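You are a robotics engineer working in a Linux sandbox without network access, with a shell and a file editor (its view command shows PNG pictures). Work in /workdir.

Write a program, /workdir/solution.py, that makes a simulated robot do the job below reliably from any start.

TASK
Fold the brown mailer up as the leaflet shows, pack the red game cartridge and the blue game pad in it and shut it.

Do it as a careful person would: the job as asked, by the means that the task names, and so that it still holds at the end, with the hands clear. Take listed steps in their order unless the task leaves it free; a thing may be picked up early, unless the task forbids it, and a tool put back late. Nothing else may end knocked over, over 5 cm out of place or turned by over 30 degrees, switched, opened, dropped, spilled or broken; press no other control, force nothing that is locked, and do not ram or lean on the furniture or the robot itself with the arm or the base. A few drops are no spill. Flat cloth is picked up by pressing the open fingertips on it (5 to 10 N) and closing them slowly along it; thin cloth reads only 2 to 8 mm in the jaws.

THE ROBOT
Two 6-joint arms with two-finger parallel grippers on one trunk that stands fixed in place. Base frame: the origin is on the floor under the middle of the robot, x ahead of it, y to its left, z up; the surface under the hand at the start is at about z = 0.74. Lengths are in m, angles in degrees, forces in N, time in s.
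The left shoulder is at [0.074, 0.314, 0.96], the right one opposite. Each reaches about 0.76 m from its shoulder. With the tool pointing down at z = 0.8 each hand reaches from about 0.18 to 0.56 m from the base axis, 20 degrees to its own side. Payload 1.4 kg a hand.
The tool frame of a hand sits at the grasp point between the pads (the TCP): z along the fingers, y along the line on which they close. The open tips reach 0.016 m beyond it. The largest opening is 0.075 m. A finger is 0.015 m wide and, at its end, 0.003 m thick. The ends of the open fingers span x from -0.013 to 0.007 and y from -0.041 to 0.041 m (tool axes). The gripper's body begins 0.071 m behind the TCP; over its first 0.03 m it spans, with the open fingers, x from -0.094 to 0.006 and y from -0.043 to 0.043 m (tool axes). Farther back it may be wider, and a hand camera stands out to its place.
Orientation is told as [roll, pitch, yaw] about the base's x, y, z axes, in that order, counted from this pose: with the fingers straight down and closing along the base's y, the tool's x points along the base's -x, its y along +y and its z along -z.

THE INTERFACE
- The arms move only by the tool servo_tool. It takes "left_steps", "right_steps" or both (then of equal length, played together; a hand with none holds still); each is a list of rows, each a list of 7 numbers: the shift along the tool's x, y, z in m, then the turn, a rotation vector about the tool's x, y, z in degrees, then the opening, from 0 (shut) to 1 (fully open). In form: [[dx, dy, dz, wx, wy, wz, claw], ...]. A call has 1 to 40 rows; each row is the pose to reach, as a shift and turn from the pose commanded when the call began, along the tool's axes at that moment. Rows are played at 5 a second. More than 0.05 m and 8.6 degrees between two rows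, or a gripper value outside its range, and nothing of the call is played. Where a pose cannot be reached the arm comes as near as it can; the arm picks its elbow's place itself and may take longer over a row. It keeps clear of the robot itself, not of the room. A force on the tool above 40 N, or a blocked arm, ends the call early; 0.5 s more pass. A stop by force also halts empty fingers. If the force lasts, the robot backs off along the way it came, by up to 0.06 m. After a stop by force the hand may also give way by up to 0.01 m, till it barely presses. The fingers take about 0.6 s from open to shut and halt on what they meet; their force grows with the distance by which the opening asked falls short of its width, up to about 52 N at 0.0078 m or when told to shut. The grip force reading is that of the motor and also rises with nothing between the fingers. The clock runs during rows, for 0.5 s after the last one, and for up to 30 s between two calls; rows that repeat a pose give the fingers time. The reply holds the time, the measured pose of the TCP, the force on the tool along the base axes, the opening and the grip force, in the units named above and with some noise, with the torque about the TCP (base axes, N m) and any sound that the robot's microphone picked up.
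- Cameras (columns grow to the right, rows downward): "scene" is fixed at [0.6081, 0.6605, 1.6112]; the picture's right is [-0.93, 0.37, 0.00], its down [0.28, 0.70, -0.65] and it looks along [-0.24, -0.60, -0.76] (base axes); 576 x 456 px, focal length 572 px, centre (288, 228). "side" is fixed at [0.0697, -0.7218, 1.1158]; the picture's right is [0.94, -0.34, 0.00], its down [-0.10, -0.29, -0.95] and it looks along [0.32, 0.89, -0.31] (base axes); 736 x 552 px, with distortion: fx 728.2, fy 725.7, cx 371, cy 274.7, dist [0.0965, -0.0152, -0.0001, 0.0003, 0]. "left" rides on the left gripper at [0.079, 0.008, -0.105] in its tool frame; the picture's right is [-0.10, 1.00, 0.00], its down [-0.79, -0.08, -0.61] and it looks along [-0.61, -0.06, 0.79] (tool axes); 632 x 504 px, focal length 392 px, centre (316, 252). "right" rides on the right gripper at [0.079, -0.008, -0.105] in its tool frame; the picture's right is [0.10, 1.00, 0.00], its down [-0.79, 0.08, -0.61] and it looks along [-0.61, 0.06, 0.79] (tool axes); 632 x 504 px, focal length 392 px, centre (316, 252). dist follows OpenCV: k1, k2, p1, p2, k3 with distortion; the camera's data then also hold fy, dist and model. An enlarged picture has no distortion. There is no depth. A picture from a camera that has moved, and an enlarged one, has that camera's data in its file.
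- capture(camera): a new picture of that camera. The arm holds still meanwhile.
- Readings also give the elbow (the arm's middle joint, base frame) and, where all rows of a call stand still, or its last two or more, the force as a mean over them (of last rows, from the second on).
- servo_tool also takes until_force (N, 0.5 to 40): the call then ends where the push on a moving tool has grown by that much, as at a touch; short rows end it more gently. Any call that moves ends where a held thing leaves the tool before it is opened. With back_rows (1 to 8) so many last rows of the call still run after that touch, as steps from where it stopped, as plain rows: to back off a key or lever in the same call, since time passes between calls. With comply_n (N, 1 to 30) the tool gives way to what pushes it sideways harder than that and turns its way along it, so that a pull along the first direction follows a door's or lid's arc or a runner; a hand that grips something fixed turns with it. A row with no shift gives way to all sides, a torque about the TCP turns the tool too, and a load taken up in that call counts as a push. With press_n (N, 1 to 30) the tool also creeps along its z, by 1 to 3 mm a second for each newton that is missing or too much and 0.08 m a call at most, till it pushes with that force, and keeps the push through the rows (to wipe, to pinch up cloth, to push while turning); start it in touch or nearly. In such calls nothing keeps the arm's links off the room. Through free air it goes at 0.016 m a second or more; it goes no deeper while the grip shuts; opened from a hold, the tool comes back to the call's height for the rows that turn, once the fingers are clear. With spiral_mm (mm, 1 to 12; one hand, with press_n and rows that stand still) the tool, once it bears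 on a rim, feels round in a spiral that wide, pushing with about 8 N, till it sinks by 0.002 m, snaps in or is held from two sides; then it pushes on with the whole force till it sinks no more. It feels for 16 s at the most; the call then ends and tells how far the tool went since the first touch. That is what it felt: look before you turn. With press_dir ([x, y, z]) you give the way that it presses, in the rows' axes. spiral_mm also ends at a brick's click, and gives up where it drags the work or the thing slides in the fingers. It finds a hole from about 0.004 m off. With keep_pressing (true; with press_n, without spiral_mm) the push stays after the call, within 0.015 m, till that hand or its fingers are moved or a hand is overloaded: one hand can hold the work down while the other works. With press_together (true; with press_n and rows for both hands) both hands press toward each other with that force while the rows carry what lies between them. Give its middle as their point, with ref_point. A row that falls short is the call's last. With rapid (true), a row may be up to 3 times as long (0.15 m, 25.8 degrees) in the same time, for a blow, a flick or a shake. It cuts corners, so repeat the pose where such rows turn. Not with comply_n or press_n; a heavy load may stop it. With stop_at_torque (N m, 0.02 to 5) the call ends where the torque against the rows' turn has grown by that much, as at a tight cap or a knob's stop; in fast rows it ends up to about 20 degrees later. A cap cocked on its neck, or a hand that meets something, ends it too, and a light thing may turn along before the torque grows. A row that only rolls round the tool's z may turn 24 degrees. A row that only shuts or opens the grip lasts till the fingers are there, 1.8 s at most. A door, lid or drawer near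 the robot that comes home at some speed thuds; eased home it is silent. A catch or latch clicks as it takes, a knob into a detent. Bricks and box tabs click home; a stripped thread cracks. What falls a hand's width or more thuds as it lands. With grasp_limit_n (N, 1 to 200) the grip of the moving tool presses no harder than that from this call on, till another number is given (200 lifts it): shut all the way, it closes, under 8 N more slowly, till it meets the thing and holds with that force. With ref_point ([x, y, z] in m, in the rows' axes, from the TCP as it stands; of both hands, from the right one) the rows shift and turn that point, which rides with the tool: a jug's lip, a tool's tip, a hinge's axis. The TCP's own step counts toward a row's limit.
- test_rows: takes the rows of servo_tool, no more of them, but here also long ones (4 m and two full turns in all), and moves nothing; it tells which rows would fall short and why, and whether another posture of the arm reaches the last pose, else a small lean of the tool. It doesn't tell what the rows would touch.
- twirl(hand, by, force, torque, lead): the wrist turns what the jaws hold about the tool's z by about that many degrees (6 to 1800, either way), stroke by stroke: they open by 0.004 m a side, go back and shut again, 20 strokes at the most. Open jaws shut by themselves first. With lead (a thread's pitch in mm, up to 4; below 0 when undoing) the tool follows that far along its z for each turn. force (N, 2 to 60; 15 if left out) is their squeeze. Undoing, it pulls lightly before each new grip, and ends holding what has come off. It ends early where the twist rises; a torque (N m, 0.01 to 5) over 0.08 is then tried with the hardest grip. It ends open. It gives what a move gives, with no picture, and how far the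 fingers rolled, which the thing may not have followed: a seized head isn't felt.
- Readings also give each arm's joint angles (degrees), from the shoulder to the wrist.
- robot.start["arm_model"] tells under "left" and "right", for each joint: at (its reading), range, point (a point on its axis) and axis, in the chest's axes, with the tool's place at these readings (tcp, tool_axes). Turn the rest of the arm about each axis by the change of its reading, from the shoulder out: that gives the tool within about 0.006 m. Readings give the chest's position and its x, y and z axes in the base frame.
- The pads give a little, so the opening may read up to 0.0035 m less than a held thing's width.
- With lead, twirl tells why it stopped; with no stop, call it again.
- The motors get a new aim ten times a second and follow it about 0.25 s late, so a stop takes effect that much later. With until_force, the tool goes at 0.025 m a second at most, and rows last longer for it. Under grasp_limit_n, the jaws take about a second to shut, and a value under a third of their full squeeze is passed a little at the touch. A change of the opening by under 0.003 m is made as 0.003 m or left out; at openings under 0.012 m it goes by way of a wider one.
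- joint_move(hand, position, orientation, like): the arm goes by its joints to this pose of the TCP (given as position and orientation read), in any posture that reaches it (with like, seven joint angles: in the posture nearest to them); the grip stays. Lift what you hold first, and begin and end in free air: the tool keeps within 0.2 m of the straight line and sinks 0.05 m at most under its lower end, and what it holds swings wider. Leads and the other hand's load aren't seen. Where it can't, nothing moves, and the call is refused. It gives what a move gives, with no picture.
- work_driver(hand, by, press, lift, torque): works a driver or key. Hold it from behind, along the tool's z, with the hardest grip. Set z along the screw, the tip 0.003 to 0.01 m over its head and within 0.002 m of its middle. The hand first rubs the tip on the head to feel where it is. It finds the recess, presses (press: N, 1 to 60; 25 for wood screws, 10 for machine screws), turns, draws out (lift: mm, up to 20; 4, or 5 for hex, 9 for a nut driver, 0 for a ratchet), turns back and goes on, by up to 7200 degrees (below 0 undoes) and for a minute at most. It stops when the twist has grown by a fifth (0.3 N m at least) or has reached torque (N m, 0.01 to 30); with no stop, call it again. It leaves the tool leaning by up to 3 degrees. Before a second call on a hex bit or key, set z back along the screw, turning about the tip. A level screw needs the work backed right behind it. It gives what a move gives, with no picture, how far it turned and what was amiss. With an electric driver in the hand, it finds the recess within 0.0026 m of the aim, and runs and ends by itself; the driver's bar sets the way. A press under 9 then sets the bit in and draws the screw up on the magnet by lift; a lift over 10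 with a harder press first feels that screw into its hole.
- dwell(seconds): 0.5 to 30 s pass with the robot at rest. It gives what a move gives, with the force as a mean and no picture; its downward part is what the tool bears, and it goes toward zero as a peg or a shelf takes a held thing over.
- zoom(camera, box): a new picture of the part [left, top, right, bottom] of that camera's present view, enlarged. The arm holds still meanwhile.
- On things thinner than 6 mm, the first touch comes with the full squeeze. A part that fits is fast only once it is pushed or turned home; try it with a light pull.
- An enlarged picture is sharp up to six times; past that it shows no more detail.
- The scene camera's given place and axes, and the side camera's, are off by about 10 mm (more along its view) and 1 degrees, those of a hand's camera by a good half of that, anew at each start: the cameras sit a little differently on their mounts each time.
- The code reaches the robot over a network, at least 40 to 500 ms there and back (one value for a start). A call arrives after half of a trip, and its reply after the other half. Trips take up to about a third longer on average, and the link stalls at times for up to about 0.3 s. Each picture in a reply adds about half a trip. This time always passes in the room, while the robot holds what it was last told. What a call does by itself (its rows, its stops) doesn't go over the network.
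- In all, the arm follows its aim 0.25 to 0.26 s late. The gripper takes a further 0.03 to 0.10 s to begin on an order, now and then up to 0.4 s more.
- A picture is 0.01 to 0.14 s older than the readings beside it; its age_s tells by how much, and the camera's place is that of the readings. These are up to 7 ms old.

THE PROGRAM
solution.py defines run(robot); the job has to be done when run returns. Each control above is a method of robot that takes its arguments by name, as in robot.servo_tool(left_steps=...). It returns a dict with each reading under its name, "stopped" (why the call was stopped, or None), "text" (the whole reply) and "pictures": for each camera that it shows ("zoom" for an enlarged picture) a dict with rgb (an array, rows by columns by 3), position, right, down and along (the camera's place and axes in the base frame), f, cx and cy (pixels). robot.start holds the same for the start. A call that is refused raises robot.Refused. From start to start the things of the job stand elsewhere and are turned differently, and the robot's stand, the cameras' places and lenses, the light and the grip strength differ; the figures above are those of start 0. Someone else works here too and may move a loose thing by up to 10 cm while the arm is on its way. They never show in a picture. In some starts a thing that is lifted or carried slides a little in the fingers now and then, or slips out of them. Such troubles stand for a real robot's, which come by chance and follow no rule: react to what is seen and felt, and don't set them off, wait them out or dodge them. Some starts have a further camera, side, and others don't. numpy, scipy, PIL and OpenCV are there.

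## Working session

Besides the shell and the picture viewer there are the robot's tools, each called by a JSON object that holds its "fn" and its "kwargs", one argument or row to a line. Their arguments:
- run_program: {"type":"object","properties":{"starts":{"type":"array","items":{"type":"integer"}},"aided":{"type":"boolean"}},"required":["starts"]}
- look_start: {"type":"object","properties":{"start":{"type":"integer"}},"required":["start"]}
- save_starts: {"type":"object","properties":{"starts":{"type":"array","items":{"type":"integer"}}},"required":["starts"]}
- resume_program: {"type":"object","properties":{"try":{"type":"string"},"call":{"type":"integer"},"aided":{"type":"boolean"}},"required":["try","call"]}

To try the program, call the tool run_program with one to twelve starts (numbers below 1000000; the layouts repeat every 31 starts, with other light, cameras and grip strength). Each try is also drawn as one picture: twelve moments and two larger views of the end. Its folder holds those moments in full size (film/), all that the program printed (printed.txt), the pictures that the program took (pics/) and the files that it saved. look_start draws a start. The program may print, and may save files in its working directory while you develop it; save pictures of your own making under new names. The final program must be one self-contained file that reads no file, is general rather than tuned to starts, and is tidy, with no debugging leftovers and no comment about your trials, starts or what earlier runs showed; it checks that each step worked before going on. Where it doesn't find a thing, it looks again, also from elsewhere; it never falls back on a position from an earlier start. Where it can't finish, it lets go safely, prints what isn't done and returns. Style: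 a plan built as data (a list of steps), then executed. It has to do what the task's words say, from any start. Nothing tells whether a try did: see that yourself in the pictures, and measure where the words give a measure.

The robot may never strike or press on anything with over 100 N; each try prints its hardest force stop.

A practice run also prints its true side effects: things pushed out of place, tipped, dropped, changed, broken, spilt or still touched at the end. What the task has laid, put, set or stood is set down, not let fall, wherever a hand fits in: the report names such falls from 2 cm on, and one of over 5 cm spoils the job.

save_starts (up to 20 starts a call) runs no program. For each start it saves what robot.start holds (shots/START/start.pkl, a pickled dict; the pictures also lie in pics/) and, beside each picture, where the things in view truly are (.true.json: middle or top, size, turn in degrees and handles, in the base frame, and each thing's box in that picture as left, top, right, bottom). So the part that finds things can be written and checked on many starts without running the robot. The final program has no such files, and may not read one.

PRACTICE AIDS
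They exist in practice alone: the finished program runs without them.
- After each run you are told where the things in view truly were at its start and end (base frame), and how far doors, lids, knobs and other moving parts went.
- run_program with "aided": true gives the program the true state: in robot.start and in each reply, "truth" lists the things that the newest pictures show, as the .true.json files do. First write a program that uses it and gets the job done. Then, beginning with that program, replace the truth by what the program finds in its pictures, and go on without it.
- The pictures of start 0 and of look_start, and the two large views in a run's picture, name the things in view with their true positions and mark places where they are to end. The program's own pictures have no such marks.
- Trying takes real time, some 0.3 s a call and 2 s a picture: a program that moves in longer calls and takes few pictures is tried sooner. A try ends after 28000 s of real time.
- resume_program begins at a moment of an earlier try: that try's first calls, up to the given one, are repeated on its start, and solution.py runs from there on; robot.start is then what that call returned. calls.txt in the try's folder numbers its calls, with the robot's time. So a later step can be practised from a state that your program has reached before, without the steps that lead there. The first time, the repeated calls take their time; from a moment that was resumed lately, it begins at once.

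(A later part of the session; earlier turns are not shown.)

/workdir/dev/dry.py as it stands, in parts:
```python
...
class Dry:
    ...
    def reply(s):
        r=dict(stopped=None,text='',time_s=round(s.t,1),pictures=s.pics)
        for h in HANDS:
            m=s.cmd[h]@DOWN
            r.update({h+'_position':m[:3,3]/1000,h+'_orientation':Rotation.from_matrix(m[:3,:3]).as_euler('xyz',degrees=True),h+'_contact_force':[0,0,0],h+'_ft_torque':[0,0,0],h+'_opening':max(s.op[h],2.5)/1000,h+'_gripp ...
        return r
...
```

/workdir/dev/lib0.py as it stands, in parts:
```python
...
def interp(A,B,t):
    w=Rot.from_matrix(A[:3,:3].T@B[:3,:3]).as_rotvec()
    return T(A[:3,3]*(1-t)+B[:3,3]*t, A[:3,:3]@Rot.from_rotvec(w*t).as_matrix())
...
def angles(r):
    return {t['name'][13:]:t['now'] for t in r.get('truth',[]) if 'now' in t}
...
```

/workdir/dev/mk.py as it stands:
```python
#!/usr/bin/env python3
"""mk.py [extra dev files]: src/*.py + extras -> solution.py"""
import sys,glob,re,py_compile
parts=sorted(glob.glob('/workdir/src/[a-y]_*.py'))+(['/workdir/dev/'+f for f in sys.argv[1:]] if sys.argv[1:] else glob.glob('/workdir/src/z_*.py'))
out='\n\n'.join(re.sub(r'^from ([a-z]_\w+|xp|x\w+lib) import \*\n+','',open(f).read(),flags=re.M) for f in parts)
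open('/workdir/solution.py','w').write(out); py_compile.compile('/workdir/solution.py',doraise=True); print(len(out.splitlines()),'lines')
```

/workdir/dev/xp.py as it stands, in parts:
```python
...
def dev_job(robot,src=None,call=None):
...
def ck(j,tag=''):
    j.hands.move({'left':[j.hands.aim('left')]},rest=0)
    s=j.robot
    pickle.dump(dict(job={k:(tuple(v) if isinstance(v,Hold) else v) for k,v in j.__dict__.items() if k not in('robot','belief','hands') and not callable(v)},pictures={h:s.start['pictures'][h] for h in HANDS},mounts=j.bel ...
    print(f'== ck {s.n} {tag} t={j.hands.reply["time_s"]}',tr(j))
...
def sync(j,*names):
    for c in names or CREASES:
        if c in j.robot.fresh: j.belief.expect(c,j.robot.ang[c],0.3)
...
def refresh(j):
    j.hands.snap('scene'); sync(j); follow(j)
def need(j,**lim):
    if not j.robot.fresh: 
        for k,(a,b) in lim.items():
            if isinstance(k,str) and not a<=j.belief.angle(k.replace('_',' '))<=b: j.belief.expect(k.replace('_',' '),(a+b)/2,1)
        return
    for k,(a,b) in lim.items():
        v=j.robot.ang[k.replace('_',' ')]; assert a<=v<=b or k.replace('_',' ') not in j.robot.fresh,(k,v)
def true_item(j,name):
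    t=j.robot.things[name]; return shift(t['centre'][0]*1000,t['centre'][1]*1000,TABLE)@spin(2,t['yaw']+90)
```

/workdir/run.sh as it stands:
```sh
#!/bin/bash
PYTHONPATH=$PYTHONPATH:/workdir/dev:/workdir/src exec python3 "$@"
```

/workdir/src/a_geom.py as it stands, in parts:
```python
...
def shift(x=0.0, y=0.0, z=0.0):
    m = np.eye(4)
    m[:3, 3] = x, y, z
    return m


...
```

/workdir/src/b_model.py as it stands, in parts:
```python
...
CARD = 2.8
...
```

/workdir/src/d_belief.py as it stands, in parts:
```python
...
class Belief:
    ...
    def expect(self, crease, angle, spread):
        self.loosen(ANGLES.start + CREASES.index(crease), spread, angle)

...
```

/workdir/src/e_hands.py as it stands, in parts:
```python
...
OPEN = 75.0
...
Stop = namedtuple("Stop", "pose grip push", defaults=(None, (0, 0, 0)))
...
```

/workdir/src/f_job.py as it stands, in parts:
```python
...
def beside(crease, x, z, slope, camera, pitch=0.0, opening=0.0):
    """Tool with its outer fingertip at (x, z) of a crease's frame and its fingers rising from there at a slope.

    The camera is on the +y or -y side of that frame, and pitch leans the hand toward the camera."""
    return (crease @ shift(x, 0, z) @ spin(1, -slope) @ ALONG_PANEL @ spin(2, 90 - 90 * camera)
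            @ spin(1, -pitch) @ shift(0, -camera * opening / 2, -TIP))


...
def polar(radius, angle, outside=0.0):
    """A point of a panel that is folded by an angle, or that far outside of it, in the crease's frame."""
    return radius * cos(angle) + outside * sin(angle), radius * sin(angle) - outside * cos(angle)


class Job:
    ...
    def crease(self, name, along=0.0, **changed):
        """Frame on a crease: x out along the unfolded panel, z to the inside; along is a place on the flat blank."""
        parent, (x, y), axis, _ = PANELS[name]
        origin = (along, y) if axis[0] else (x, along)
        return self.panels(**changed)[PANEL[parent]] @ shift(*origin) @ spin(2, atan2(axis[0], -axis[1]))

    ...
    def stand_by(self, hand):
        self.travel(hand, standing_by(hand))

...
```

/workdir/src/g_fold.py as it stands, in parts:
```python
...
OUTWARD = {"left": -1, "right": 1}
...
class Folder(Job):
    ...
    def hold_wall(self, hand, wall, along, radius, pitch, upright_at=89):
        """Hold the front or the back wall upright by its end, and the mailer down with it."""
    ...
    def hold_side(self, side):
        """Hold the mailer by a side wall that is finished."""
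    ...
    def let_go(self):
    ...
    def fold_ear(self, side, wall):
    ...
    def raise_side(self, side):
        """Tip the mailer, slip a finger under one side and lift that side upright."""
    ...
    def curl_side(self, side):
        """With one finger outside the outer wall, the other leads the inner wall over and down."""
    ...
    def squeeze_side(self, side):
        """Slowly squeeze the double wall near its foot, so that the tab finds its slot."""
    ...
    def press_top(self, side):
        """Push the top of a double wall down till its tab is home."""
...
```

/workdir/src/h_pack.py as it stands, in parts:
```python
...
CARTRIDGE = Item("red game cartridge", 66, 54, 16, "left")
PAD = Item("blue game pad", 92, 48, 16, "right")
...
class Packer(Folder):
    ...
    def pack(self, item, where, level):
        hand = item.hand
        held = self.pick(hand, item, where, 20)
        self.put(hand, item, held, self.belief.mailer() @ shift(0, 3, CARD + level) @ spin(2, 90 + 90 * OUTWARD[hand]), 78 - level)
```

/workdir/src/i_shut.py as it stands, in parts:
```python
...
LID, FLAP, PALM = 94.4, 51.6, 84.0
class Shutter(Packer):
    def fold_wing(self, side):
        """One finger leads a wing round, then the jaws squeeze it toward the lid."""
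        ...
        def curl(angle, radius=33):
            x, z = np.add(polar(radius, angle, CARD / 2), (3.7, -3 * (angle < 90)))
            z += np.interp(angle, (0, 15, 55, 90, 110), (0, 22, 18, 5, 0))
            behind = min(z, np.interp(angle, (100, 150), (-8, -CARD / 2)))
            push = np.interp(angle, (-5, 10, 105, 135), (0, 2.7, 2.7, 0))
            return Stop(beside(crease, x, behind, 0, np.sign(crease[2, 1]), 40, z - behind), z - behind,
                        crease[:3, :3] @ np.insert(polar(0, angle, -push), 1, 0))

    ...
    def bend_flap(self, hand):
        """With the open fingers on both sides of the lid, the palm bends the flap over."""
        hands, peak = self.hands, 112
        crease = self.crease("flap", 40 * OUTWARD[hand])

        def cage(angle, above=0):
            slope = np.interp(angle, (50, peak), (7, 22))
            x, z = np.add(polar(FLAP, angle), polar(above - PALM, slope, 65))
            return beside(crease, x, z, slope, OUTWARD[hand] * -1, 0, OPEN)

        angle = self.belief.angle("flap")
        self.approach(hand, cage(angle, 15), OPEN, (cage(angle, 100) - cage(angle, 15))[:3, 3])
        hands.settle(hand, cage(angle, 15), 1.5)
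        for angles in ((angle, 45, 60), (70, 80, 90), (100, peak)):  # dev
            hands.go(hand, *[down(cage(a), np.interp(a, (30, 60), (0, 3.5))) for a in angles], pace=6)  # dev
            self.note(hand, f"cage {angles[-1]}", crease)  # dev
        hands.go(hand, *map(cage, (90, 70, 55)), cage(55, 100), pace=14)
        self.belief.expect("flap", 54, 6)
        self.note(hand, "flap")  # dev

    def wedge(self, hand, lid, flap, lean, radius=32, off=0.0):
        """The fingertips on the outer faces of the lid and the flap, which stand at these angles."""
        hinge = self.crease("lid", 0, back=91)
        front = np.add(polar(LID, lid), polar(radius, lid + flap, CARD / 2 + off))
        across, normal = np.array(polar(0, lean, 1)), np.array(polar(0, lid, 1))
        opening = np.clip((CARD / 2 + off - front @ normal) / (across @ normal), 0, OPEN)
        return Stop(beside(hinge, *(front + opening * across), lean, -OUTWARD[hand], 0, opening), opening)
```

```bash
cd /workdir && python3 - <<'EOF'
s=open('src/i_shut.py').read()
s=s.replace("beside(crease, x, behind, 0, np.sign","beside(crease, x, behind, -3, np.sign")
s=s.replace('''self.crease("flap", 40 * OUTWARD[hand])''','''self.crease("flap", 28 * OUTWARD[hand])''')
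s=s.replace('''            slope = np.interp(angle, (50, peak), (7, 22))
            x, z = np.add(polar(FLAP, angle), polar(above - PALM, slope, 65))
            return beside(crease, x, z, slope, OUTWARD[hand] * -1, 0, OPEN)
''','''            x, z = np.add(polar(FLAP, angle), polar(above, 22, 57))
            return beside(crease, x, z, 22, -OUTWARD[hand], 28, OPEN) @ shift(-6, 0, PALM)
''')
s=s.replace("cage(angle, 100)","cage(angle, 90)").replace("cage(55, 100)","cage(55, 90)")
a=s.index("    def wedge(")
s=s[:a]+'''    def wedge(self, hand, lid, flap, radius=32, off=0.0):
        """The fingertips on the outer faces of the lid and the flap, which stand at these angles."""
        front = np.add(polar(LID, lid), polar(radius, lid + flap, CARD / 2 + off))
        across, normal = np.array(polar(0, 20, 1)), np.array(polar(0, lid, 1))
        opening = np.clip((CARD / 2 + off - front @ normal) / (across @ normal), 0, OPEN)
        pose = beside(self.crease("lid", 0, back=91), *(front + opening * across), 20, -OUTWARD[hand], 20, opening)
        return Stop(pose @ shift(-6), opening)
'''
open('src/i_shut.py','w').write(s)
EOF
cat > dev/x8.py <<'EOF'
from xp import *
def side(j,s):
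    j.raise_side(s); j.curl_side(s); need(j,**{s+'_inner_wall':(40,130)})
    j.squeeze_side(s); ck(j,'squeezed'); j.press_top(s); refresh(j); 
    j.let_go(); refresh(j); ck(j,'locked '+s); need(j,**{s+'_wall_top':(78,110)})
def run(robot):
    j=dev_job(robot,'043_start3',149)
    j.hold_wall('left','back',71,48,-47); refresh(j); j.fold_ear('right','back'); refresh(j); ck(j,'back ear')
    side(j,'right')
    j.belief.expect('back',83,1); sync(j)
    j.hold_side('right'); refresh(j); j.fold_ear('left','front'); j.fold_ear('left','back'); refresh(j); ck(j,'left ears')
    side(j,'left')
    j.stand_by('left'); j.stand_by('right'); refresh(j)
    j.pack(CARTRIDGE,true_item(j,'red game cartridge'),0); j.stand_by('left'); refresh(j); ck(j,'cartridge'); print(j.robot.things['red game cartridge'])
    j.pack(PAD,true_item(j,'blue game pad'),16); j.stand_by('right'); refresh(j); ck(j,'pad'); print(j.robot.things['blue game pad'])
    j.hold_wall('left','front',42,40,28,85); j.fold_wing('right'); j.let_go(); refresh(j); ck(j,'right wing')
    j.hold_wall('right','front',42,40,28,85); j.fold_wing('left'); j.let_go(); refresh(j); ck(j,'left wing')
    j.bend_flap('left'); refresh(j); ck(j,'flap')
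EOF
./run.sh dev/dry.py x8 043_start3 149 2>&1 | grep -v '^  #' | cut -c1-150| tail -20
```

```text
== ck 164 back ear t=35.6 [0.397, 0.02, 0.741] -87.0 0 Lfroear -23.5? Lwaltop 1.2? Loutwal 0.9? fro 88.9? bac 70.4? Lbacear -1.0? fla 30.4? Routwal 0.
== ck 182 squeezed t=75.2 [0.397, 0.02, 0.741] -87.0 0 Lfroear -23.5? Lwaltop 1.2? Loutwal 0.9? fro 88.9? bac 70.4? Lbacear -1.0? fla 30.4? Routwal 0.
== ck 191 locked right t=87.6 [0.397, 0.02, 0.741] -87.0 0 Lfroear -23.5? Lwaltop 1.2? Loutwal 0.9? fro 88.9? bac 70.4? Lbacear -1.0? fla 30.4? Routwa
Traceback (most recent call last):
  File "/workdir/dev/dry.py", line 32, in <module>
    m.run(Dry(ck=f'/workdir/runs/{sys.argv[2]}/ck{sys.argv[3]}.pkl' if sys.argv[2:] else None))
    ~~~~~^^^^^^^^^^^^^^^^^^^^^^^^^^^^^^^^^^^^^^^^^^^^^^^^^^^^^^^^^^^^^^^^^^^^^^^^^^^^^^^^^^^^^^
  File "/workdir/dev/x8.py", line 11, in run
    j.hold_side('right'); refresh(j); j.fold_ear('left','front'); j.fold_ear('left','back'); refresh(j); ck(j,'left ears')
    ~~~~~~~~~~~^^^^^^^^^
  File "/workdir/src/g_fold.py", line 87, in hold_side
    self.pinch(side, grip, 9.5)
    ~~~~~~~~~~^^^^^^^^^^^^^^^^^
  File "/workdir/src/g_fold.py", line 63, in pinch
    raise Trouble(f"the {hand} hand missed the card")
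e_hands.Trouble: the right hand missed the card
```

```bash
cd /workdir && sed -i 's/max(s.op\[h\],2.5)/max(s.op[h],4.5)/' dev/dry.py && ./run.sh dev/dry.py x8 043_start3 149 2>&1 | grep -v '^  #' | cut -c1-150| tail -20
```

```text
== ck 164 back ear t=35.6 [0.397, 0.02, 0.741] -87.0 0 Lfroear -23.5? Lwaltop 1.2? Loutwal 0.9? fro 88.9? bac 70.4? Lbacear -1.0? fla 30.4? Routwal 0.
== ck 182 squeezed t=75.2 [0.397, 0.02, 0.741] -87.0 0 Lfroear -23.5? Lwaltop 1.2? Loutwal 0.9? fro 88.9? bac 70.4? Lbacear -1.0? fla 30.4? Routwal 0.
== ck 191 locked right t=87.6 [0.397, 0.02, 0.741] -87.0 0 Lfroear -23.5? Lwaltop 1.2? Loutwal 0.9? fro 88.9? bac 70.4? Lbacear -1.0? fla 30.4? Routwa
== ck 213 left ears t=137.0 [0.397, 0.02, 0.741] -87.0 0 Lfroear -23.5? Lwaltop 1.2? Loutwal 0.9? fro 88.9? bac 70.4? Lbacear -1.0? fla 30.4? Routwal 
== ck 231 squeezed t=176.6 [0.397, 0.02, 0.741] -87.0 0 Lfroear -23.5? Lwaltop 1.2? Loutwal 0.9? fro 88.9? bac 70.4? Lbacear -1.0? fla 30.4? Routwal 0
== ck 240 locked left t=189.0 [0.397, 0.02, 0.741] -87.0 0 Lfroear -23.5? Lwaltop 1.2? Loutwal 0.9? fro 88.9? bac 70.4? Lbacear -1.0? fla 30.4? Routwa
== ck 256 cartridge t=227.8 [0.397, 0.02, 0.741] -87.0 0 Lfroear -23.5? Lwaltop 1.2? Loutwal 0.9? fro 88.9? bac 70.4? Lbacear -1.0? fla 30.4? Routwal 
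{'name': 'red game cartridge', 'centre': [0.491, 0.365, 0.748], 'size': [0.054, 0.066, 0.016], 'yaw': 108.0, 'tilt': 0, 'foot_top_z': [0.74, 0.756]}
== ck 268 pad t=255.8 [0.397, 0.02, 0.741] -87.0 0 Lfroear -23.5? Lwaltop 1.2? Loutwal 0.9? fro 88.9? bac 70.4? Lbacear -1.0? fla 30.4? Routwal 0.5? R
{'name': 'blue game pad', 'centre': [0.388, -0.235, 0.748], 'size': [0.048, 0.092, 0.016], 'yaw': -28.0, 'tilt': 0, 'foot_top_z': [0.74, 0.756]}
== ck 286 right wing t=296.0 [0.397, 0.02, 0.741] -87.0 0 Lfroear -23.5? Lwaltop 1.2? Loutwal 0.9? fro 88.9? bac 70.4? Lbacear -1.0? fla 30.4? Routwal
== ck 305 left wing t=344.8 [0.397, 0.02, 0.741] -87.0 0 Lfroear -23.5? Lwaltop 1.2? Loutwal 0.9? fro 88.9? bac 70.4? Lbacear -1.0? fla 30.4? Routwal 
== ck 314 flap t=372.6 [0.397, 0.02, 0.741] -87.0 0 Lfroear -23.5? Lwaltop 1.2? Loutwal 0.9? fro 88.9? bac 70.4? Lbacear -1.0? fla 30.4? Routwal 0.5? 
```

```bash
cd /workdir && dev/mk.py xp.py x8.py
```

```text
1406 lines
```

{"fn": "resume_program", "kwargs": {
  "try": "043_start3",
  "call": 149,
  "aided": true
}}

```text
start 3: the program crashed; ended at 499 s after 53 calls; force stops 0; side effects: post box left dust is still touched; picture: runs/044_start3/film.png
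truly, at the start (base frame, m): brown mailer middle [0.354, 0.161, 0.741], turned 25.0 degrees; red game cartridge middle [0.491, 0.365, 0.748], turned 108.0 degrees; brown mailer inside top [0.352, 0.164, 0.743], turned 25.0 degrees; blue game pad middle [0.388, -0.234, 0.748], turned -28.0 degrees; brown mailer left front ear middle [0.294, 0.049, 0.741], turned to -0.0 degrees (shut 90.0, open 0.0); brown mailer left inner wall middle [0.194, 0.086, 0.741], turned to -0.0 degrees (shut 90.0, open 0.0); brown mailer left wall top middle [0.223, 0.1, 0.741], turned to -0.0 degrees (shut 90.0, open 0.0); brown mailer left outer wall middle [0.252, 0.113, 0.741], turned to -0.0 degrees (shut 90.0, open 0.0); brown mailer front wall middle [0.387, 0.09, 0.741], turned to 0.0 degrees (shut 90.0, open 0.0); brown mailer back wall middle [0.321, 0.231, 0.741], turned to -0.0 degrees (shut 90.0, open 0.0); brown mailer lid middle [0.289, 0.301, 0.741], turned to -0.0 degrees (shut 90.0, open 0.0); brown mailer left lid wing middle [0.205, 0.262, 0.741], turned to 0.0 degrees (shut 90.0, open 0.0); brown mailer left back ear middle [0.23, 0.187, 0.741], turned to 0.0 degrees (shut 90.0, open 0.0); brown mailer right lid wing middle [0.374, 0.34, 0.741], turned to 0.0 degrees (shut 90.0, open 0.0); brown mailer right back ear middle [0.414, 0.273, 0.741], turned to 0.0 degrees (shut 90.0, open 0.0); brown mailer tuck flap middle [0.259, 0.367, 0.741], turned to -0.0 degrees (shut 90.0, open 0.0)
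truly, at the end (base frame, m): brown mailer middle [0.394, 0.022, 0.741], turned -84.0 degrees; red game cartridge middle [0.491, 0.365, 0.748], turned 108.0 degrees; brown mailer inside top [0.398, 0.022, 0.743], turned -84.0 degrees; blue game pad middle [0.386, -0.198, 0.748], turned -27.0 degrees; brown mailer left lid wing middle [0.46, 0.122, 0.844], turned to 1.0 degrees (shut 90.0, open 0.0); brown mailer right inner wall middle [0.404, -0.068, 0.8], turned to 59.5 degrees (shut 90.0, open 0.0); brown mailer left back ear middle [0.439, 0.128, 0.768], turned to 0.4 degrees (shut 90.0, open 0.0); brown mailer right wall top middle [0.406, -0.096, 0.79], turned to 55.5 degrees (shut 90.0, open 0.0); brown mailer right front ear middle [0.373, -0.063, 0.77], turned to 82.9 degrees (shut 90.0, open 0.0); brown mailer right outer wall middle [0.405, -0.079, 0.764], turned to 51.1 degrees (shut 90.0, open 0.0); brown mailer right back ear middle [0.438, -0.058, 0.773], turned to 79.4 degrees (shut 90.0, open 0.0); brown mailer right lid wing middle [0.479, -0.063, 0.844], turned to 0.1 degrees (shut 90.0, open 0.0); brown mailer left outer wall middle [0.383, 0.134, 0.742], turned to 0.5 degrees (shut 90.0, open 0.0); brown mailer front wall middle [0.344, 0.016, 0.77], turned to 86.1 degrees (shut 90.0, open 0.0); brown mailer lid middle [0.47, 0.029, 0.844], turned to 0.4 degrees (shut 90.0, open 0.0); brown mailer left wall top middle [0.379, 0.166, 0.742], turned to 1.2 degrees (shut 90.0, open 0.0)
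truly, parts that move: brown mailer left front ear turns from 90 (shut) to 0 (open) degrees: -0 at the start, -23.6 to -0 on the way, -23.5 at the end; brown mailer left inner wall turns from 90 (shut) to 0 (open) degrees: -0 at the start, -0 to 0.6 on the way, 0.6 at the end; brown mailer left wall top turns from 90 (shut) to 0 (open) degrees: -0 at the start, -0 to 6.6 on the way, 1.2 at the end; brown mailer left outer wall turns from 90 (shut) to 0 (open) degrees: -0 at the start, -0 to 3.1 on the way, 0.5 at the end; brown mailer front wall turns from 90 (shut) to 0 (open) degrees: 0 at the start, 0 to 90 on the way, 86.1 at the end; brown mailer back wall turns from 90 (shut) to 0 (open) degrees: -0 at the start, -0 to 88.2 on the way, 77.1 at the end; brown mailer lid turns from 90 (shut) to 0 (open) degrees: -0 at the start, -0.3 to 0.4 on the way, 0.4 at the end; brown mailer left lid wing turns from 90 (shut) to 0 (open) degrees: 0 at the start, 0 to 1 on the way, 1 at the end
 Rinnwal 6.7 Rfroear 82.8 x 397 y 22
  #175 sweep 92 r99 b91 y-0 Fr-0.4 Ft1.0 op0.0 | Rbacear 89.2 Routwal 88.2 Rwaltop 6.7 Rinnwal 5.8 Rfroear 89.1
  #176 curl 40 r96 b101 y-0 Fr-1.5 Ft1.3 op20.3 | Routwal 90.4 Rwaltop 30.2 Rinnwal 13.4 Rfroear 90.1 yaw -88
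  #177 curl 80 r76 b105 y0 Fr-2.7 Ft0.2 op50.2 | fro 83.6 Rwaltop 65.9 Rinnwal 11.6 yaw -87
  #178 curl 120 r52 b105 y2 Fr-3.8 Ft0.3 op46.3 | Routwal 84.4 Rwaltop 81.7 Rinnwal 34.3
  #179 curled r41 b105 y2 Fr-5.1 Ft2.4 op25.5 | fro 84.9 Routwal 90.4 Rwaltop 94.9 Rinnwal 47 Rfroear 93.4
  #184 squeeze 20 r19 b120 y3 Fr0.6 Ft-0.4 op20.8 | fro 86.1 Rwaltop 83 Rinnwal 82.1 Rfroear 89.6
   TEXT 185 ['stopped in row 3 (right hand): the held thing left the tool; the commanded pose is now the measured one']
stopped: stopped in row 3 (right hand): the held thing left the tool; the commanded pose is now the measured one
astray right [ 8.6 10.   5. ]
  #185 squeeze 16.5 r17 b108 y3 Fr0.8 Ft1.1 op16.4 | Routwal 89.2 Rwaltop 74.9 Rinnwal 96.8 x 399 y 21
  #186 squeeze 13 r16 b103 y2 Fr0.3 Ft0.1 op12.7 | Rwaltop 70.9 Rinnwal 104.6 x 397
  #187 dragged r16 b103 y2 Fr-4.5 Ft1.5 op12.7 | x 396
  #189 up op21.8 | 
astray left [ 14.1 -13.4  37. ]
== ck 190 squeezed t=479.6 [0.396, 0.021, 0.742] -87.0 0 Lfroear -23.5? Linnwal 0.6? Lwaltop 1.3 Loutwal 0.8 fro 86.1? bac 87.6 Lwin 0.5 Rbacear 89.4 fla 30.8? Routwal 89.5 Rwaltop 70.6 Rinnwal 104.6 Rfroear 89.4
  #195 pressed op0.0 | Rwaltop 72.8 Rinnwal 101.1
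== ck 202 locked right t=499.1 [0.394, 0.022, 0.741] -84.0 0 Lfroear -23.5? Linnwal 0.6? Lwaltop 1.2 Loutwal 0.5 fro 86.1 bac 77.1? Lwin 1.0 Rbacear 79.4 fla 30.8? Routwal 51.1 Rwaltop 55.5 Rinnwal 59.5 Rfroear 82.9
Traceback (most recent call last):
  File "solution.py", line 1397, in run
    side(j,'right')
    ~~~~^^^^^^^^^^^
  File "solution.py", line 1393, in side
    j.let_go(); refresh(j); ck(j,'locked '+s); need(j,**{s+'_wall_top':(78,110)})
                                               ~~~~^^^^^^^^^^^^^^^^^^^^^^^^^^^^^^
  File "solution.py", line 1385, in need
    v=j.robot.ang[k.replace('_',' ')]; assert a<=v<=b or k.replace('_',' ') not in j.robot.fresh,(k,v)
                                              ^^^^^^^^^^^^^^^^^^^^^^^^^^^^^^^^^^^^^^^^^^^^^^^^^^
AssertionError: ('right_wall_top', 55.5)
```

```bash
cd /workdir; wc -l runs/044_start3/printed.txt; cut -c1-200 runs/044_start3/printed.txt | head -70
```

```text
44 runs/044_start3/printed.txt
  #156 holds op2.6 | bac 87.6 Lbacear 0 x 397
  #160 behind r41 b-19 y2 Fr-0.6 Ft-0.4 op0.0 | 
  #161 sweep 21 r32 b28 y-3 Fr-0.0 Ft1.2 op0.0 | Lwin 1 Lbacear 1.1 Rbacear 34.7 x 396 y 22 yaw -88
  #162 sweep 68 r32 b64 y-3 Fr0.3 Ft1.3 op0.0 | Rbacear 73.5
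  #163 sweep 104 r33 b107 y-1 Fr0.5 Ft-0.1 op0.0 | Rbacear 119.2
  #164 sweep 124 r31 b114 y-5 Fr-0.3 Ft1.0 op0.0 | Rbacear 126.7 x 397 yaw -87
  #165 sweep 124 r32 b125 y0 Fr-0.3 Ft1.3 op0.0 | Rbacear 136.3 y 21
  #167 ear op0.0 | Rbacear 79.5
== ck 169 back ear t=428.0 [0.397, 0.021, 0.742] -87.0 0 Lfroear -23.5? Lwaltop 1.1 Loutwal 0.7 fro 88.9? bac 87.9 Lwin 0.6 Rbacear 79.5 fla 30.8? Rwaltop 1.2 Rinnwal 1.0 Rfroear 77.7
  #171 tipped r153 b12 y-0 Fr0.0 Ft0.1 op0.0 | Lwaltop 6.6 Loutwal 3.1 x 399 y 23 yaw -86 til 10
  #173 lifted r100 b28 y1 Fr-0.5 Ft0.7 op0.0 | Lwaltop 1.3 Loutwal 1.1 Routwal 23.7 Rwaltop 10 Rinnwal 9.1 x 398 y 21 yaw -87 til 0
  #174 sweep 62 r99 b60 y2 Fr-0.3 Ft1.0 op0.0 | Rbacear 85.3 Routwal 57.1 Rwaltop 7.7 Rinnwal 6.7 Rfroear 82.8 x 397 y 22
  #175 sweep 92 r99 b91 y-0 Fr-0.4 Ft1.0 op0.0 | Rbacear 89.2 Routwal 88.2 Rwaltop 6.7 Rinnwal 5.8 Rfroear 89.1
  #176 curl 40 r96 b101 y-0 Fr-1.5 Ft1.3 op20.3 | Routwal 90.4 Rwaltop 30.2 Rinnwal 13.4 Rfroear 90.1 yaw -88
  #177 curl 80 r76 b105 y0 Fr-2.7 Ft0.2 op50.2 | fro 83.6 Rwaltop 65.9 Rinnwal 11.6 yaw -87
  #178 curl 120 r52 b105 y2 Fr-3.8 Ft0.3 op46.3 | Routwal 84.4 Rwaltop 81.7 Rinnwal 34.3
  #179 curled r41 b105 y2 Fr-5.1 Ft2.4 op25.5 | fro 84.9 Routwal 90.4 Rwaltop 94.9 Rinnwal 47 Rfroear 93.4
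  #184 squeeze 20 r19 b120 y3 Fr0.6 Ft-0.4 op20.8 | fro 86.1 Rwaltop 83 Rinnwal 82.1 Rfroear 89.6
   TEXT 185 ['stopped in row 3 (right hand): the held thing left the tool; the commanded pose is now the measured one']
stopped: stopped in row 3 (right hand): the held thing left the tool; the commanded pose is now the measured one
astray right [ 8.6 10.   5. ]
  #185 squeeze 16.5 r17 b108 y3 Fr0.8 Ft1.1 op16.4 | Routwal 89.2 Rwaltop 74.9 Rinnwal 96.8 x 399 y 21
  #186 squeeze 13 r16 b103 y2 Fr0.3 Ft0.1 op12.7 | Rwaltop 70.9 Rinnwal 104.6 x 397
  #187 dragged r16 b103 y2 Fr-4.5 Ft1.5 op12.7 | x 396
  #189 up op21.8 | 
astray left [ 14.1 -13.4  37. ]
== ck 190 squeezed t=479.6 [0.396, 0.021, 0.742] -87.0 0 Lfroear -23.5? Linnwal 0.6? Lwaltop 1.3 Loutwal 0.8 fro 86.1? bac 87.6 Lwin 0.5 Rbacear 89.4 fla 30.8? Routwal 89.5 Rwaltop 70.6 Rinnwal 104.6 
  #195 pressed op0.0 | Rwaltop 72.8 Rinnwal 101.1
== ck 202 locked right t=499.1 [0.394, 0.022, 0.741] -84.0 0 Lfroear -23.5? Linnwal 0.6? Lwaltop 1.2 Loutwal 0.5 fro 86.1 bac 77.1? Lwin 1.0 Rbacear 79.4 fla 30.8? Routwal 51.1 Rwaltop 55.5 Rinnwal 59
Traceback (most recent call last):
  File "solution.py", line 1397, in run
    side(j,'right')
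    ~~~~^^^^^^^^^^^
  File "solution.py", line 1393, in side
    j.let_go(); refresh(j); ck(j,'locked '+s); need(j,**{s+'_wall_top':(78,110)})
                                               ~~~~^^^^^^^^^^^^^^^^^^^^^^^^^^^^^^
  File "solution.py", line 1385, in need
    v=j.robot.ang[k.replace('_',' ')]; assert a<=v<=b or k.replace('_',' ') not in j.robot.fresh,(k,v)
                                              ^^^^^^^^^^^^^^^^^^^^^^^^^^^^^^^^^^^^^^^^^^^^^^^^^^
AssertionError: ('right_wall_top', 55.5)
```

```bash
cd /workdir && for r in 035 036 037 038 040; do echo "--- $r"; grep -E "Rinnwal|click" runs/${r}_start3/printed.txt | cut -c1-170 | tail -22; done | cut -c1-170 | head -120; grep -n "def lock" -A22 dev/x8lib.py | cut -c1-260
```

```text
--- 035
start op 16.1 in [-16.1  -5.7  34.8] out [-0.  -5.8 34.4] z [-0.02, 0.36, -0.93] y [-1.0, 0.01, 0.02] F [-0.4  2.9 -7. ] g 32.1 [0.388, 0.025, 0.741] -91.0 0 Lwaltop 1.3 
shut op 15.6 in [-16.1  -6.   34.7] out [-0.5 -6.  34.4] z [-0.02, 0.36, -0.93] y [-1.0, 0.01, 0.02] F [-0.4  2.9 -7. ] g 53.8 [0.388, 0.025, 0.741] -91.0 0 Lwaltop 1.3 L
open op 24.4 in [-19.6  -5.8  24.5] out [ 4.8 -5.8 24.2] z [-0.01, 0.35, -0.94] y [-1.0, 0.0, 0.01] F [ 0.5  1.3 -1. ] g 0.0 [0.388, 0.025, 0.741] -91.0 0 Lwaltop 1.3 Lou
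lower op 24.4 in [-24.2  -7.3  16.5] out [ 0.2 -7.2 16.4] z [-0.0, 0.35, -0.94] y [-1.0, -0.0, 0.0] F [ 0.1  1.4 -1.5] g 0.2 [0.388, 0.025, 0.741] -91.0 0 Lwaltop 1.3 Lou
settled op 24.4 in [-22.2  -3.9  13.3] out [ 2.2 -3.9 13.4] z [0.0, 0.36, -0.93] y [-1.0, -0.0, -0.01] F [ 0.2  2.5 -0.3] g 0.7 [0.388, 0.025, 0.741] -91.0 0 Lwaltop 1.3 
12 op 12.5 in [-10.8  -2.9  13.7] out [ 1.7 -2.9 13.9] z [0.01, 0.37, -0.93] y [-1.0, 0.01, -0.01] F [-0.7 -0.2 -0.3] g 0.3 [0.39, 0.024, 0.742] -91.0 0 Lwaltop 1.3 Loutw
shut op 8.6 in [-8.4 -3.5 13.3] out [ 0.2 -3.6 13.4] z [0.01, 0.37, -0.93] y [-1.0, 0.01, -0.01] F [-0.7 -0.1 -0.2] g 53.6 [0.389, 0.025, 0.742] -91.0 0 Lwaltop 1.3 Loutw
pulled op 8.6 in [-8.2 -3.8 13. ] out [ 0.4 -3.9 13.1] z [0.01, 0.37, -0.93] y [-1.0, 0.01, -0.01] F [-0.2 -1.2  3.6] g 54.2 [0.389, 0.025, 0.742] -91.0 0 Lwaltop 1.3 Lou
pulled op 8.6 in [-8.  -4.  12.6] out [ 0.6 -4.  12.7] z [0.01, 0.37, -0.93] y [-1.0, 0.01, -0.01] F [ 0.4 -2.3  7.5] g 54.3 [0.389, 0.025, 0.742] -91.0 0 Lwaltop 1.3 Lou
back op 8.6 in [-9.  -3.4 12.3] out [-0.4 -3.5 12.4] z [0.01, 0.37, -0.93] y [-1.0, 0.0, -0.01] F [-0.5 -0.4  0.5] g 53.8 [0.39, 0.026, 0.742] -91.0 0 Lwaltop 1.3 Loutwal
open op 30.4 in [-18.9  -2.8  11. ] out [11.5 -3.1 11.5] z [0.02, 0.37, -0.93] y [-1.0, 0.01, -0.02] F [-0.7 -0.6  1.1] g 0.1 [0.39, 0.026, 0.742] -91.0 0 Lwaltop 1.3 Lou
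up op 30.4 in [-19.4  -2.6  14.8] out [11.  -2.8 15.3] z [0.02, 0.37, -0.93] y [-1.0, 0.01, -0.02] F [ 0.7 -1.3 -0.6] g 0.1 [0.389, 0.025, 0.742] -91.0 0 Lwaltop 1.3 Lout
--- 036
settled op 26.0 in [-23.5  -2.6  13. ] F [0.5 1.6 1.4] g 0.6 -91.0 0 Lwaltop 1.3 Loutwal 0.9 fro 89.3 bac 39.4 Rbacear 88.6 fla 31.6? Routwal 88.9 Rwaltop 92.6 Rinnwal 69
shut op 8.3 in [-8.2 -3.1 13.7] F [-0.3  1.8  0.3] g 54.3 -90.0 0 Lwaltop 1.3 Loutwal 0.9 fro 89.3 bac 39.6 Rbacear 90.0 fla 31.6? Routwal 90.4 Rwaltop 68.3 Rinnwal 111.8
down4 op 8.3 in [-9.2 -1.7 15. ] F [ 0.1  0.5 -4.9] g 54.3 -90.0 0 Lwaltop 1.3 Loutwal 0.9 fro 89.3 bac 39.6 Rbacear 89.6 fla 31.6? Routwal 90.1 Rwaltop 67.0 Rinnwal 113.
down8 op 8.3 in [-10.2  -2.1  15.3] F [ 0.2  0.5 -8.9] g 54.1 -90.0 0 Lwaltop 1.3 Loutwal 0.8 fro 89.3 bac 39.6 Rbacear 89.6 fla 31.6? Routwal 90.1 Rwaltop 67.0 Rinnwal 1
down12 op 8.3 in [-10.7  -2.   16.1] F [  0.2   0.6 -13.4] g 53.7 -90.0 0 Lwaltop 1.3 Loutwal 0.8 fro 89.3 bac 39.6 Rbacear 89.6 fla 31.6? Routwal 90.1 Rwaltop 66.9 Rinnw
open op 26.5 in [-17.7  -3.2  14.2] F [ 0.2  0.5 -0.6] g 0.6 -91.0 0 Lwaltop 1.3 Loutwal 0.8 fro 89.1 bac 39.7 Rbacear 88.7 fla 31.6? Routwal 89.2 Rwaltop 68.2 Rinnwal 10
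== ck 184  t=449.3 [0.389, 0.026, 0.741] -91.0 0 Lwaltop 1.3 Loutwal 0.8 fro 89.2 bac 39.7 Rbacear 88.7 fla 31.6? Routwal 89.1 Rwaltop 68.5 Rinnwal 101.2 Rfroear 89.3
up op 26.3 in [-13.   -9.9  76.2] F [0.  0.9 2. ] g 0.1 -91.0 0 Lwaltop 1.3 Loutwal 0.8 fro 89.2 bac 39.7 Rbacear 80.5 fla 31.6? Routwal 51.3 Rwaltop 52.0 Rinnwal 66.1 Rf
up op 26.3 in [-18.9 -10.2  70.9] F [-0.4  1.3 -0.1] g 0.0 -91.0 0 Lwaltop 1.3 Loutwal 0.8 fro 89.2 bac 39.7 Rbacear 80.5 fla 31.6? Routwal 51.2 Rwaltop 52.0 Rinnwal 66.1
over op 0.0 in [-3.  -1.1 64.8] F [-0.2  0.7  2.4] g 38.2 -91.0 0 Lwaltop 1.3 Loutwal 0.8 fro 89.2 bac 39.7 Rbacear 80.5 fla 31.6? Routwal 50.9 Rwaltop 51.9 Rinnwal 66.1 
press2 op 0.0 in [-1.1 -7.1 60.5] F [-0.4  1.2 -3.3] g 38.4 -91.0 0 Lwaltop 1.2 Loutwal 0.8 fro 89.2 bac 39.7 Rbacear 80.5 fla 31.6? Routwal 49.9 Rwaltop 53.1 Rinnwal 67.
press5 op 0.0 in [-1.6 -6.4 60.8] F [-0.4  1.1 -6.3] g 38.2 -91.0 0 Lwaltop 1.2 Loutwal 0.8 fro 89.2 bac 39.7 Rbacear 80.5 fla 31.6? Routwal 49.9 Rwaltop 53.1 Rinnwal 67.
press10 op 0.0 in [-2.1 -6.  61.5] F [ -0.2   1.  -11.6] g 38.2 -91.0 0 Lwaltop 1.2 Loutwal 0.8 fro 89.3 bac 39.8 Rbacear 80.5 fla 31.6? Routwal 49.8 Rwaltop 53.1 Rinnwal
press15 op 0.0 in [-2.9 -5.7 62.1] F [ -0.1   0.8 -16.8] g 38.1 -91.0 0 Lwaltop 1.2 Loutwal 0.8 fro 89.3 bac 39.8 Rbacear 80.5 fla 31.6? Routwal 49.7 Rwaltop 53.2 Rinnwal
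off op 0.0 in [ 0.8 -9.3 72.9] F [-0.3  0.8  1.7] g 38.3 -91.0 0 Lwaltop 1.2 Loutwal 0.8 fro 89.3 bac 39.8 Rbacear 80.5 fla 31.6? Routwal 49.6 Rwaltop 52.3 Rinnwal 67.0 R
== ck 197  t=471.3 [0.388, 0.026, 0.741] -91.0 0 Lwaltop 1.2 Loutwal 0.8 fro 89.3 bac 39.8 Rbacear 80.5 fla 31.6? Routwal 49.6 Rwaltop 52.3 Rinnwal 67.0 Rfroear 85.3
--- 037
== ck 183  t=446.5 [0.388, 0.025, 0.741] -91.0 0 Lwaltop 1.3 Loutwal 0.8 fro 89.3 bac 39.6 Rbacear 89.2 fla 31.6? Routwal 89.7 Rwaltop 75.2 Rinnwal 103.9 Rfroear 89.4
== ck 186  t=451.6 [0.388, 0.025, 0.741] -91.0 0 Lwaltop 1.3 Loutwal 0.8 fro 89.3 bac 39.6 Rbacear 89.2 fla 31.6? Routwal 89.7 Rwaltop 76.2 Rinnwal 102.9 Rfroear 89.4
   TEXT 193 ['heard: click']
== ck 197  t=469.4 [0.388, 0.025, 0.741] -91.0 0 Lwaltop 1.2 Loutwal 0.8 fro 89.4 bac 39.6 Rbacear 89.0 fla 31.6? Routwal 89.5 Rwaltop 85.9 Rinnwal 93.3 Rfroear 89.4
--- 038
[r94.2 b23.8 y-7 Fr1.9 Ft0.2 bac=39.6 lid=0.3 Rwin=0.1 Rwaltop=85.9 Rinnwal=93.3 Routwal=89.5?]
    43 [r97.4 b41.6 y-5 Fr1.9 Ft0.1 bac=40.7 lid=2.2 Rwin=8.3 Rwaltop=85.9 Rinnwal=93.3 Routwal=89.5?]
    57 [r96.5 b53.8 y-6 Fr1.6 Ft1.0 bac=40.8 lid=5.9 Rwin=23.6 Rwaltop=85.9 Rinnwal=93.3? Routwal=89.5]
    69 [r97.2 b72.9 y-4 Fr1.5 Ft-1.7 bac=40.7 lid=0.1 Rwin=14.2 Rwaltop=85.9 Rinnwal=93.3 Routwal=89.5]
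    88 [r103.5 b92.3 y-4 Fr0.2 Ft-2.4 bac=40.7 lid=0.1? Rwin=14.2 Rwaltop=85.9 Rinnwal=93.3 Routwal=89.5]
    100 [r105.9 b105.1 y-4 Fr-0.4 Ft-2.3 bac=40.7 lid=0.1? Rwin=14.2 Rwaltop=85.9 Rinnwal=93.3 Routwal=89.5]
[0.387, 0.025, 0.741] -91.0 0 Lwaltop 1.2 Loutwal 0.8 fro 89.6 bac 26.1 Rwin 10.8 Rbacear 89.0 fla 31.6? Routwal 89.5? Rwaltop 85.9 Rinnwal 93.3 Rfroear 89.4
== ck 209  t=495.8 [0.387, 0.025, 0.742] -91.0 0 Lwaltop 1.2 Loutwal 0.8 fro 89.6 bac 26.1 Rwin 10.8 Rbacear 89.0 fla 31.6? Routwal 89.5? Rwaltop 85.9 Rinnwal 93.3 Rfroea
--- 040
tilted [r153.3 b11.6 y-0 Fr-0.3 Ft-0.2 Routwal=0.0 Rwaltop=0.0 Rinnwal=-0.0 Rfroear=80.0 Rbacear=60.2? fro=89.1 bac=57.4] [0.389, 0.02, 0.759] -90.0 8 Lwaltop 5.2 Loutwal
under [r99.3 b2.8 y-1 Fr-0.2 Ft0.3 Routwal=0.0 Rwaltop=0.0 Rinnwal=-0.0 Rfroear=80.0 Rbacear=60.2 fro=89.1 bac=57.4]
lifted [r98.8 b28.2 y1 Fr-0.1 Ft0.7 Routwal=24.2 Rwaltop=9.5 Rinnwal=8.6 Rfroear=80.0 Rbacear=60.2 fro=89.3 bac=57.6]
    62 [r98.2 b60.6 y1 Fr-0.0 Ft0.9 Routwal=55.5 Rwaltop=8.7 Rinnwal=7.5 Rfroear=85.8 Rbacear=67.1 fro=89.0 bac=57.6]
    92 [r97.2 b89.6 y-2 Fr-0.1 Ft0.9 Routwal=86.0 Rwaltop=7.2 Rinnwal=6.2 Rfroear=89.0 Rbacear=87.0 fro=89.1 bac=57.6?]
40 tip [-28.8  -1.1  95.5] want [-21.8  -0.   92.3] op 20.3 [r99.7 b106.8 y-1 Fr-2.0 Ft1.7 Routwal=90.4 Rwaltop=29.6 Rinnwal=13.4 Rfroear=90.0 Rbacear=90.0 fro=89.1 bac=5
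80 tip [-45.1   0.7  75.3] want [-37.7   0.   72. ] op 50.2 [r87.7 b120.9 y1 Fr-2.8 Ft1.1 Routwal=89.0 Rwaltop=60.9 Rinnwal=16.6 Rfroear=89.3 Rbacear=88.9 fro=89.1 bac=58
120 tip [-38.5   2.   51.7] want [-36.8  -0.   46.9] op 46.3 [r64.5 b126.6 y2 Fr-3.9 Ft1.9 Routwal=83.9 Rwaltop=80.4 Rinnwal=33.5 Rfroear=88.8 Rbacear=85.8 fro=89.1 bac=5
150 tip [-26.1   2.6  40. ] want [-26.1   0.   31.8] op 27.6 [r47.7 b123.1 y3 Fr-4.2 Ft3.6 Routwal=89.5 Rwaltop=79.7 Rinnwal=62.0 Rfroear=89.4 Rbacear=91.3 fro=89.1 bac=5
180 tip [-12.3   2.4  36.1] want [-10.3   0.   24. ] op 12.2 [r38.2 b108.7 y2 Fr-6.0 Ft3.1 Routwal=90.3 Rwaltop=71.6 Rinnwal=101.1 Rfroear=89.7 Rbacear=90.9 fro=89.1 bac=
== ck 160 before squeeze t=418.4 [0.387, 0.021, 0.741] -90.0 0 Lwaltop 1.3 Loutwal 0.9 fro 89.1 bac 59.9 Rbacear 90.9 fla 31.4? Routwal 90.3 Rwaltop 71.5 Rinnwal 101.4 Rf
== ck 171 squeezed t=437.5 [0.387, 0.021, 0.741] -90.0 0 Lwaltop 1.3 Loutwal 0.8 fro 89.1 bac 60.2 Rbacear 89.5 fla 31.4? Routwal 90.0 Rwaltop 69.9 Rinnwal 110.1 Rfroear 
== ck 183 pressed t=462.3 [0.387, 0.02, 0.741] -90.0 0 Lwaltop 1.2 Loutwal 0.8 fro 89.2 bac 60.5? Rbacear 64.7 fla 31.4? Routwal 50.2 Rwaltop 41.2 Rinnwal 65.1 Rfroear 85
71:def lock(j,h,side):
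72-    H=j.hands; K=j.crease(side+' outer wall',-20); c=j.near_side(K)
73-    def S(tag):
74-        P,F=H.bearing(h); op=H.opening(h); a=j.robot.ang
75-        print(tag,'op',round(op,1),'in',place(inverse(K)@P,(0,-c*op/2,TIP)),'F',F@K[:3,:3],'g',H.reply[h+'_gripper_force'],[a[n] for n in (side+' outer wall',side+' wall top',side+' inner wall','back','front')])
76-    T=lambda z,op,x=1.4,push=(0,0,0): Stop(beside(K,x-op,z,90,c,22,-op),op,push)
77-    H.set_grip(h,26); H.go(h,T(16,26)); H.settle(h,T(16,26).pose); S('settled')
78-    for op in (20,16.5,13):
79-        H.go(h,T(14,op),pace=2); S(f'op{op}')
80-    H.set_grip(h,0,grasp_limit_n=4,rest=6); S('light'); H.go(h,T(10,0,-3.3,(0,0,-6)),pace=4,rest=3); S('dragged'); ck(j,'squeezed')
81-def press_top(j,h,side):
82-    H=j.hands; K=j.crease(side+' outer wall',-20); c=j.near_side(K)
83-    def S(tag):
84-        P,F=H.bearing(h); op=H.opening(h); a=j.robot.ang
85-        print(tag,'op',round(op,1),'in',place(inverse(K)@P,(0,-c*op/2,TIP)),'F',F@K[:3,:3],'g',H.reply[h+'_gripper_force'],[a[n] for n in (side+' outer wall',side+' wall top',side+' inner wall','back','front')])
86-    T=lambda z,op,x=1.4,push=(0,0,0): Stop(beside(K,x-op,z,90,c,22,-op),op,push)
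87-    H.go(h,T(16,0,-3.3)); H.go(h,T(16,13),T(16,20,6),pace=2,grasp_limit_n=200); S('open')
88-    H.go(h,T(75,20,6)); S('up')
89-    H.set_grip(h,0); Q=lambda z,f=0:Stop(beside(K,-4.5,z,90,c,22),0,(0,0,-f))
90-    H.go(h,Q(66)); H.settle(h,Q(66).pose); S('over')
91-    for f in (5,10,15,22):
92-        H.go(h,Q(61,f),rest=4); S(f'press{f}')
93-    H.go(h,Q(61),Q(80)); S('off'); ck(j,'pressed')
```

```bash
cd /workdir && cut -c1-190 runs/037_start3/printed.txt | head -30; echo; grep -vE "^ +[0-9]+ \[|tip" runs/040_start3/printed.txt | cut -c1-170 | tail -22
```

```text
settled op 26.0 in [-23.5  -2.6  13. ] F [0.5 1.6 1.4] g 0.6 [88.9, 92.6, 69.1, 39.4, 89.3]
op20 op 20.3 in [-16.   -5.1  12.1] F [-0.2  0.5 -0.1] g 0.0 [89.6, 70.4, 106.5, 39.5, 89.3]
op16.5 op 16.4 in [-13.8  -4.6  12.3] F [-0.1  0.6 -0.1] g 0.5 [89.6, 70.3, 106.5, 39.5, 89.3]
op13 op 13.5 in [-12.3  -4.1  11.9] F [0.1 0.3 0.5] g 0.2 [89.6, 70.4, 106.2, 39.5, 89.3]
op9.9 op 8.8 in [-9.  -4.6 12. ] F [0.2 0.4 0.5] g 16.8 [90.0, 69.4, 110.7, 39.5, 89.4]
open op 26.3 in [-15.1  -4.6  11.4] F [-0.1  0.3  0.5] g 0.0 [89.7, 74.7, 104.3, 39.6, 89.3]
== ck 183  t=446.5 [0.388, 0.025, 0.741] -91.0 0 Lwaltop 1.3 Loutwal 0.8 fro 89.3 bac 39.6 Rbacear 89.2 fla 31.6? Routwal 89.7 Rwaltop 75.2 Rinnwal 103.9 Rfroear 89.4
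up op 26.3 in [-11.4  -9.6  75.8] F [-0.4  0.8  2. ] g 0.1 [89.7, 75.9, 103.2, 39.6, 89.3]
up op 26.3 in [-18.8  -8.9  70.5] F [-0.5  1.1  0.2] g 0.2 [89.7, 76.1, 103.0, 39.6, 89.3]
== ck 186  t=451.6 [0.388, 0.025, 0.741] -91.0 0 Lwaltop 1.3 Loutwal 0.8 fro 89.3 bac 39.6 Rbacear 89.2 fla 31.6? Routwal 89.7 Rwaltop 76.2 Rinnwal 102.9 Rfroear 89.4
over op 0.0 in [-4.1 -0.3 64.8] F [0.  1.  1.8] g 38.7 [89.6, 78.3, 100.9, 39.6, 89.4]
press2 op 0.0 in [-2.4 -5.1 62.3] F [-0.4  1.2 -3.9] g 39.0 [89.6, 79.4, 99.7, 39.6, 89.4]
   TEXT 193 ['heard: click']
press5 op 0.0 in [-2.9 -4.6 62.3] F [-0.3  1.  -6.7] g 38.7 [89.6, 80.6, 98.6, 39.6, 89.4]
press10 op 0.0 in [-3.6 -3.9 63.2] F [ -0.3   0.9 -12. ] g 39.0 [89.6, 80.6, 98.6, 39.6, 89.4]
press15 op 0.0 in [-4.1 -3.8 63.3] F [ -0.1   0.7 -17.1] g 38.6 [89.6, 85.9, 93.3, 39.6, 89.4]
off op 0.0 in [  1.5 -10.   71.9] F [-0.5  0.8  2. ] g 38.6 [89.5, 85.9, 93.3, 39.6, 89.4]
== ck 197  t=469.4 [0.388, 0.025, 0.741] -91.0 0 Lwaltop 1.2 Loutwal 0.8 fro 89.4 bac 39.6 Rbacear 89.0 fla 31.6? Routwal 89.5 Rwaltop 85.9 Rinnwal 93.3 Rfroear 89.4

rest [r38.4 b57.5 y-40 Fr0.3 Ft-0.0 Rfroear=80.0 fro=88.7]
== ck 146 ears t=385.6 [0.389, 0.019, 0.741] -90.0 0 Lwaltop 1.1 Loutwal 0.5 fro 88.7 bac 57.3? Rbacear 60.2 fla 31.4? Rfroear 80.0
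tilted [r153.3 b11.6 y-0 Fr-0.3 Ft-0.2 Routwal=0.0 Rwaltop=0.0 Rinnwal=-0.0 Rfroear=80.0 Rbacear=60.2? fro=89.1 bac=57.4] [0.389, 0.02, 0.759] -90.0 8 Lwaltop 5.2 Loutwal
under [r99.3 b2.8 y-1 Fr-0.2 Ft0.3 Routwal=0.0 Rwaltop=0.0 Rinnwal=-0.0 Rfroear=80.0 Rbacear=60.2 fro=89.1 bac=57.4]
lifted [r98.8 b28.2 y1 Fr-0.1 Ft0.7 Routwal=24.2 Rwaltop=9.5 Rinnwal=8.6 Rfroear=80.0 Rbacear=60.2 fro=89.3 bac=57.6]
== ck 160 before squeeze t=418.4 [0.387, 0.021, 0.741] -90.0 0 Lwaltop 1.3 Loutwal 0.9 fro 89.1 bac 59.9 Rbacear 90.9 fla 31.4? Routwal 90.3 Rwaltop 71.5 Rinnwal 101.4 Rf
settled op 26.0 in [-25.5   1.7  15.6] F [-0.1 -0.7 -1.5] g 1.0 [88.4, 72.2, 89.1, 59.9, 89.1]
op20 op 20.3 in [-19.5   2.   14.8] F [-0.1 -0.2 -0.1] g 0.8 [88.9, 73.0, 94.5, 60.1, 89.1]
op16.5 op 15.6 in [-14.6   2.3  15. ] F [-0.2 -0.3 -0.2] g 1.5 [89.3, 72.9, 99.9, 60.1, 89.1]
op13 op 12.0 in [-11.    2.3  14.8] F [-0.3 -0.3 -0.2] g 1.0 [89.8, 69.4, 107.8, 60.1, 89.1]
light op 9.1 in [-9.   2.  14.9] F [-0.3 -0.2 -0.3] g 7.3 [90.0, 68.8, 111.3, 60.1, 89.1]
dragged op 9.1 in [-9.4  3.2 15.5] F [-0.4  0.4 -8.6] g 7.3 [90.0, 69.9, 110.2, 60.2, 89.1]
== ck 171 squeezed t=437.5 [0.387, 0.021, 0.741] -90.0 0 Lwaltop 1.3 Loutwal 0.8 fro 89.1 bac 60.2 Rbacear 89.5 fla 31.4? Routwal 90.0 Rwaltop 69.9 Rinnwal 110.1 Rfroear 
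open op 20.0 in [-17.3   1.8  16. ] F [ 0.5 -0.4  0.9] g 0.5 [89.1, 67.6, 101.6, 60.2, 89.1]
up op 20.0 in [-13.   -3.2  72.2] F [0.1 0.1 0.9] g 0.1 [54.1, 44.0, 65.6, 60.2, 89.3]
over op 0.0 in [-4.7  0.6 66.6] F [-0.1  0.6 -1.9] g 41.6 [49.2, 46.3, 69.8, 60.2, 89.3]
press5 op 0.0 in [-6.3  1.  65.7] F [-0.1  0.5 -7.2] g 41.3 [50.9, 39.4, 77.5, 60.2, 89.2]
press10 op 0.0 in [-8.3  1.8 65.8] F [  0.1   0.4 -12. ] g 41.4 [52.2, 34.8, 82.6, 60.6, 89.1]
press15 op 0.0 in [-9.8  1.8 66. ] F [  0.3   0.4 -16.9] g 41.3 [53.4, 31.3, 86.4, 60.7, 89.1]
press22 op 0.0 in [-11.    1.2  64.8] F [  0.5   0.2 -23.3] g 41.4 [56.1, 26.4, 91.3, 60.5, 89.1]
off op 0.0 in [-4.4 -3.3 77.4] F [0.4 0.3 0.9] g 41.6 [50.2, 41.2, 65.1, 60.5, 89.2]
== ck 183 pressed t=462.3 [0.387, 0.02, 0.741] -90.0 0 Lwaltop 1.2 Loutwal 0.8 fro 89.2 bac 60.5? Rbacear 64.7 fla 31.4? Routwal 50.2 Rwaltop 41.2 Rinnwal 65.1 Rfroear 85
```

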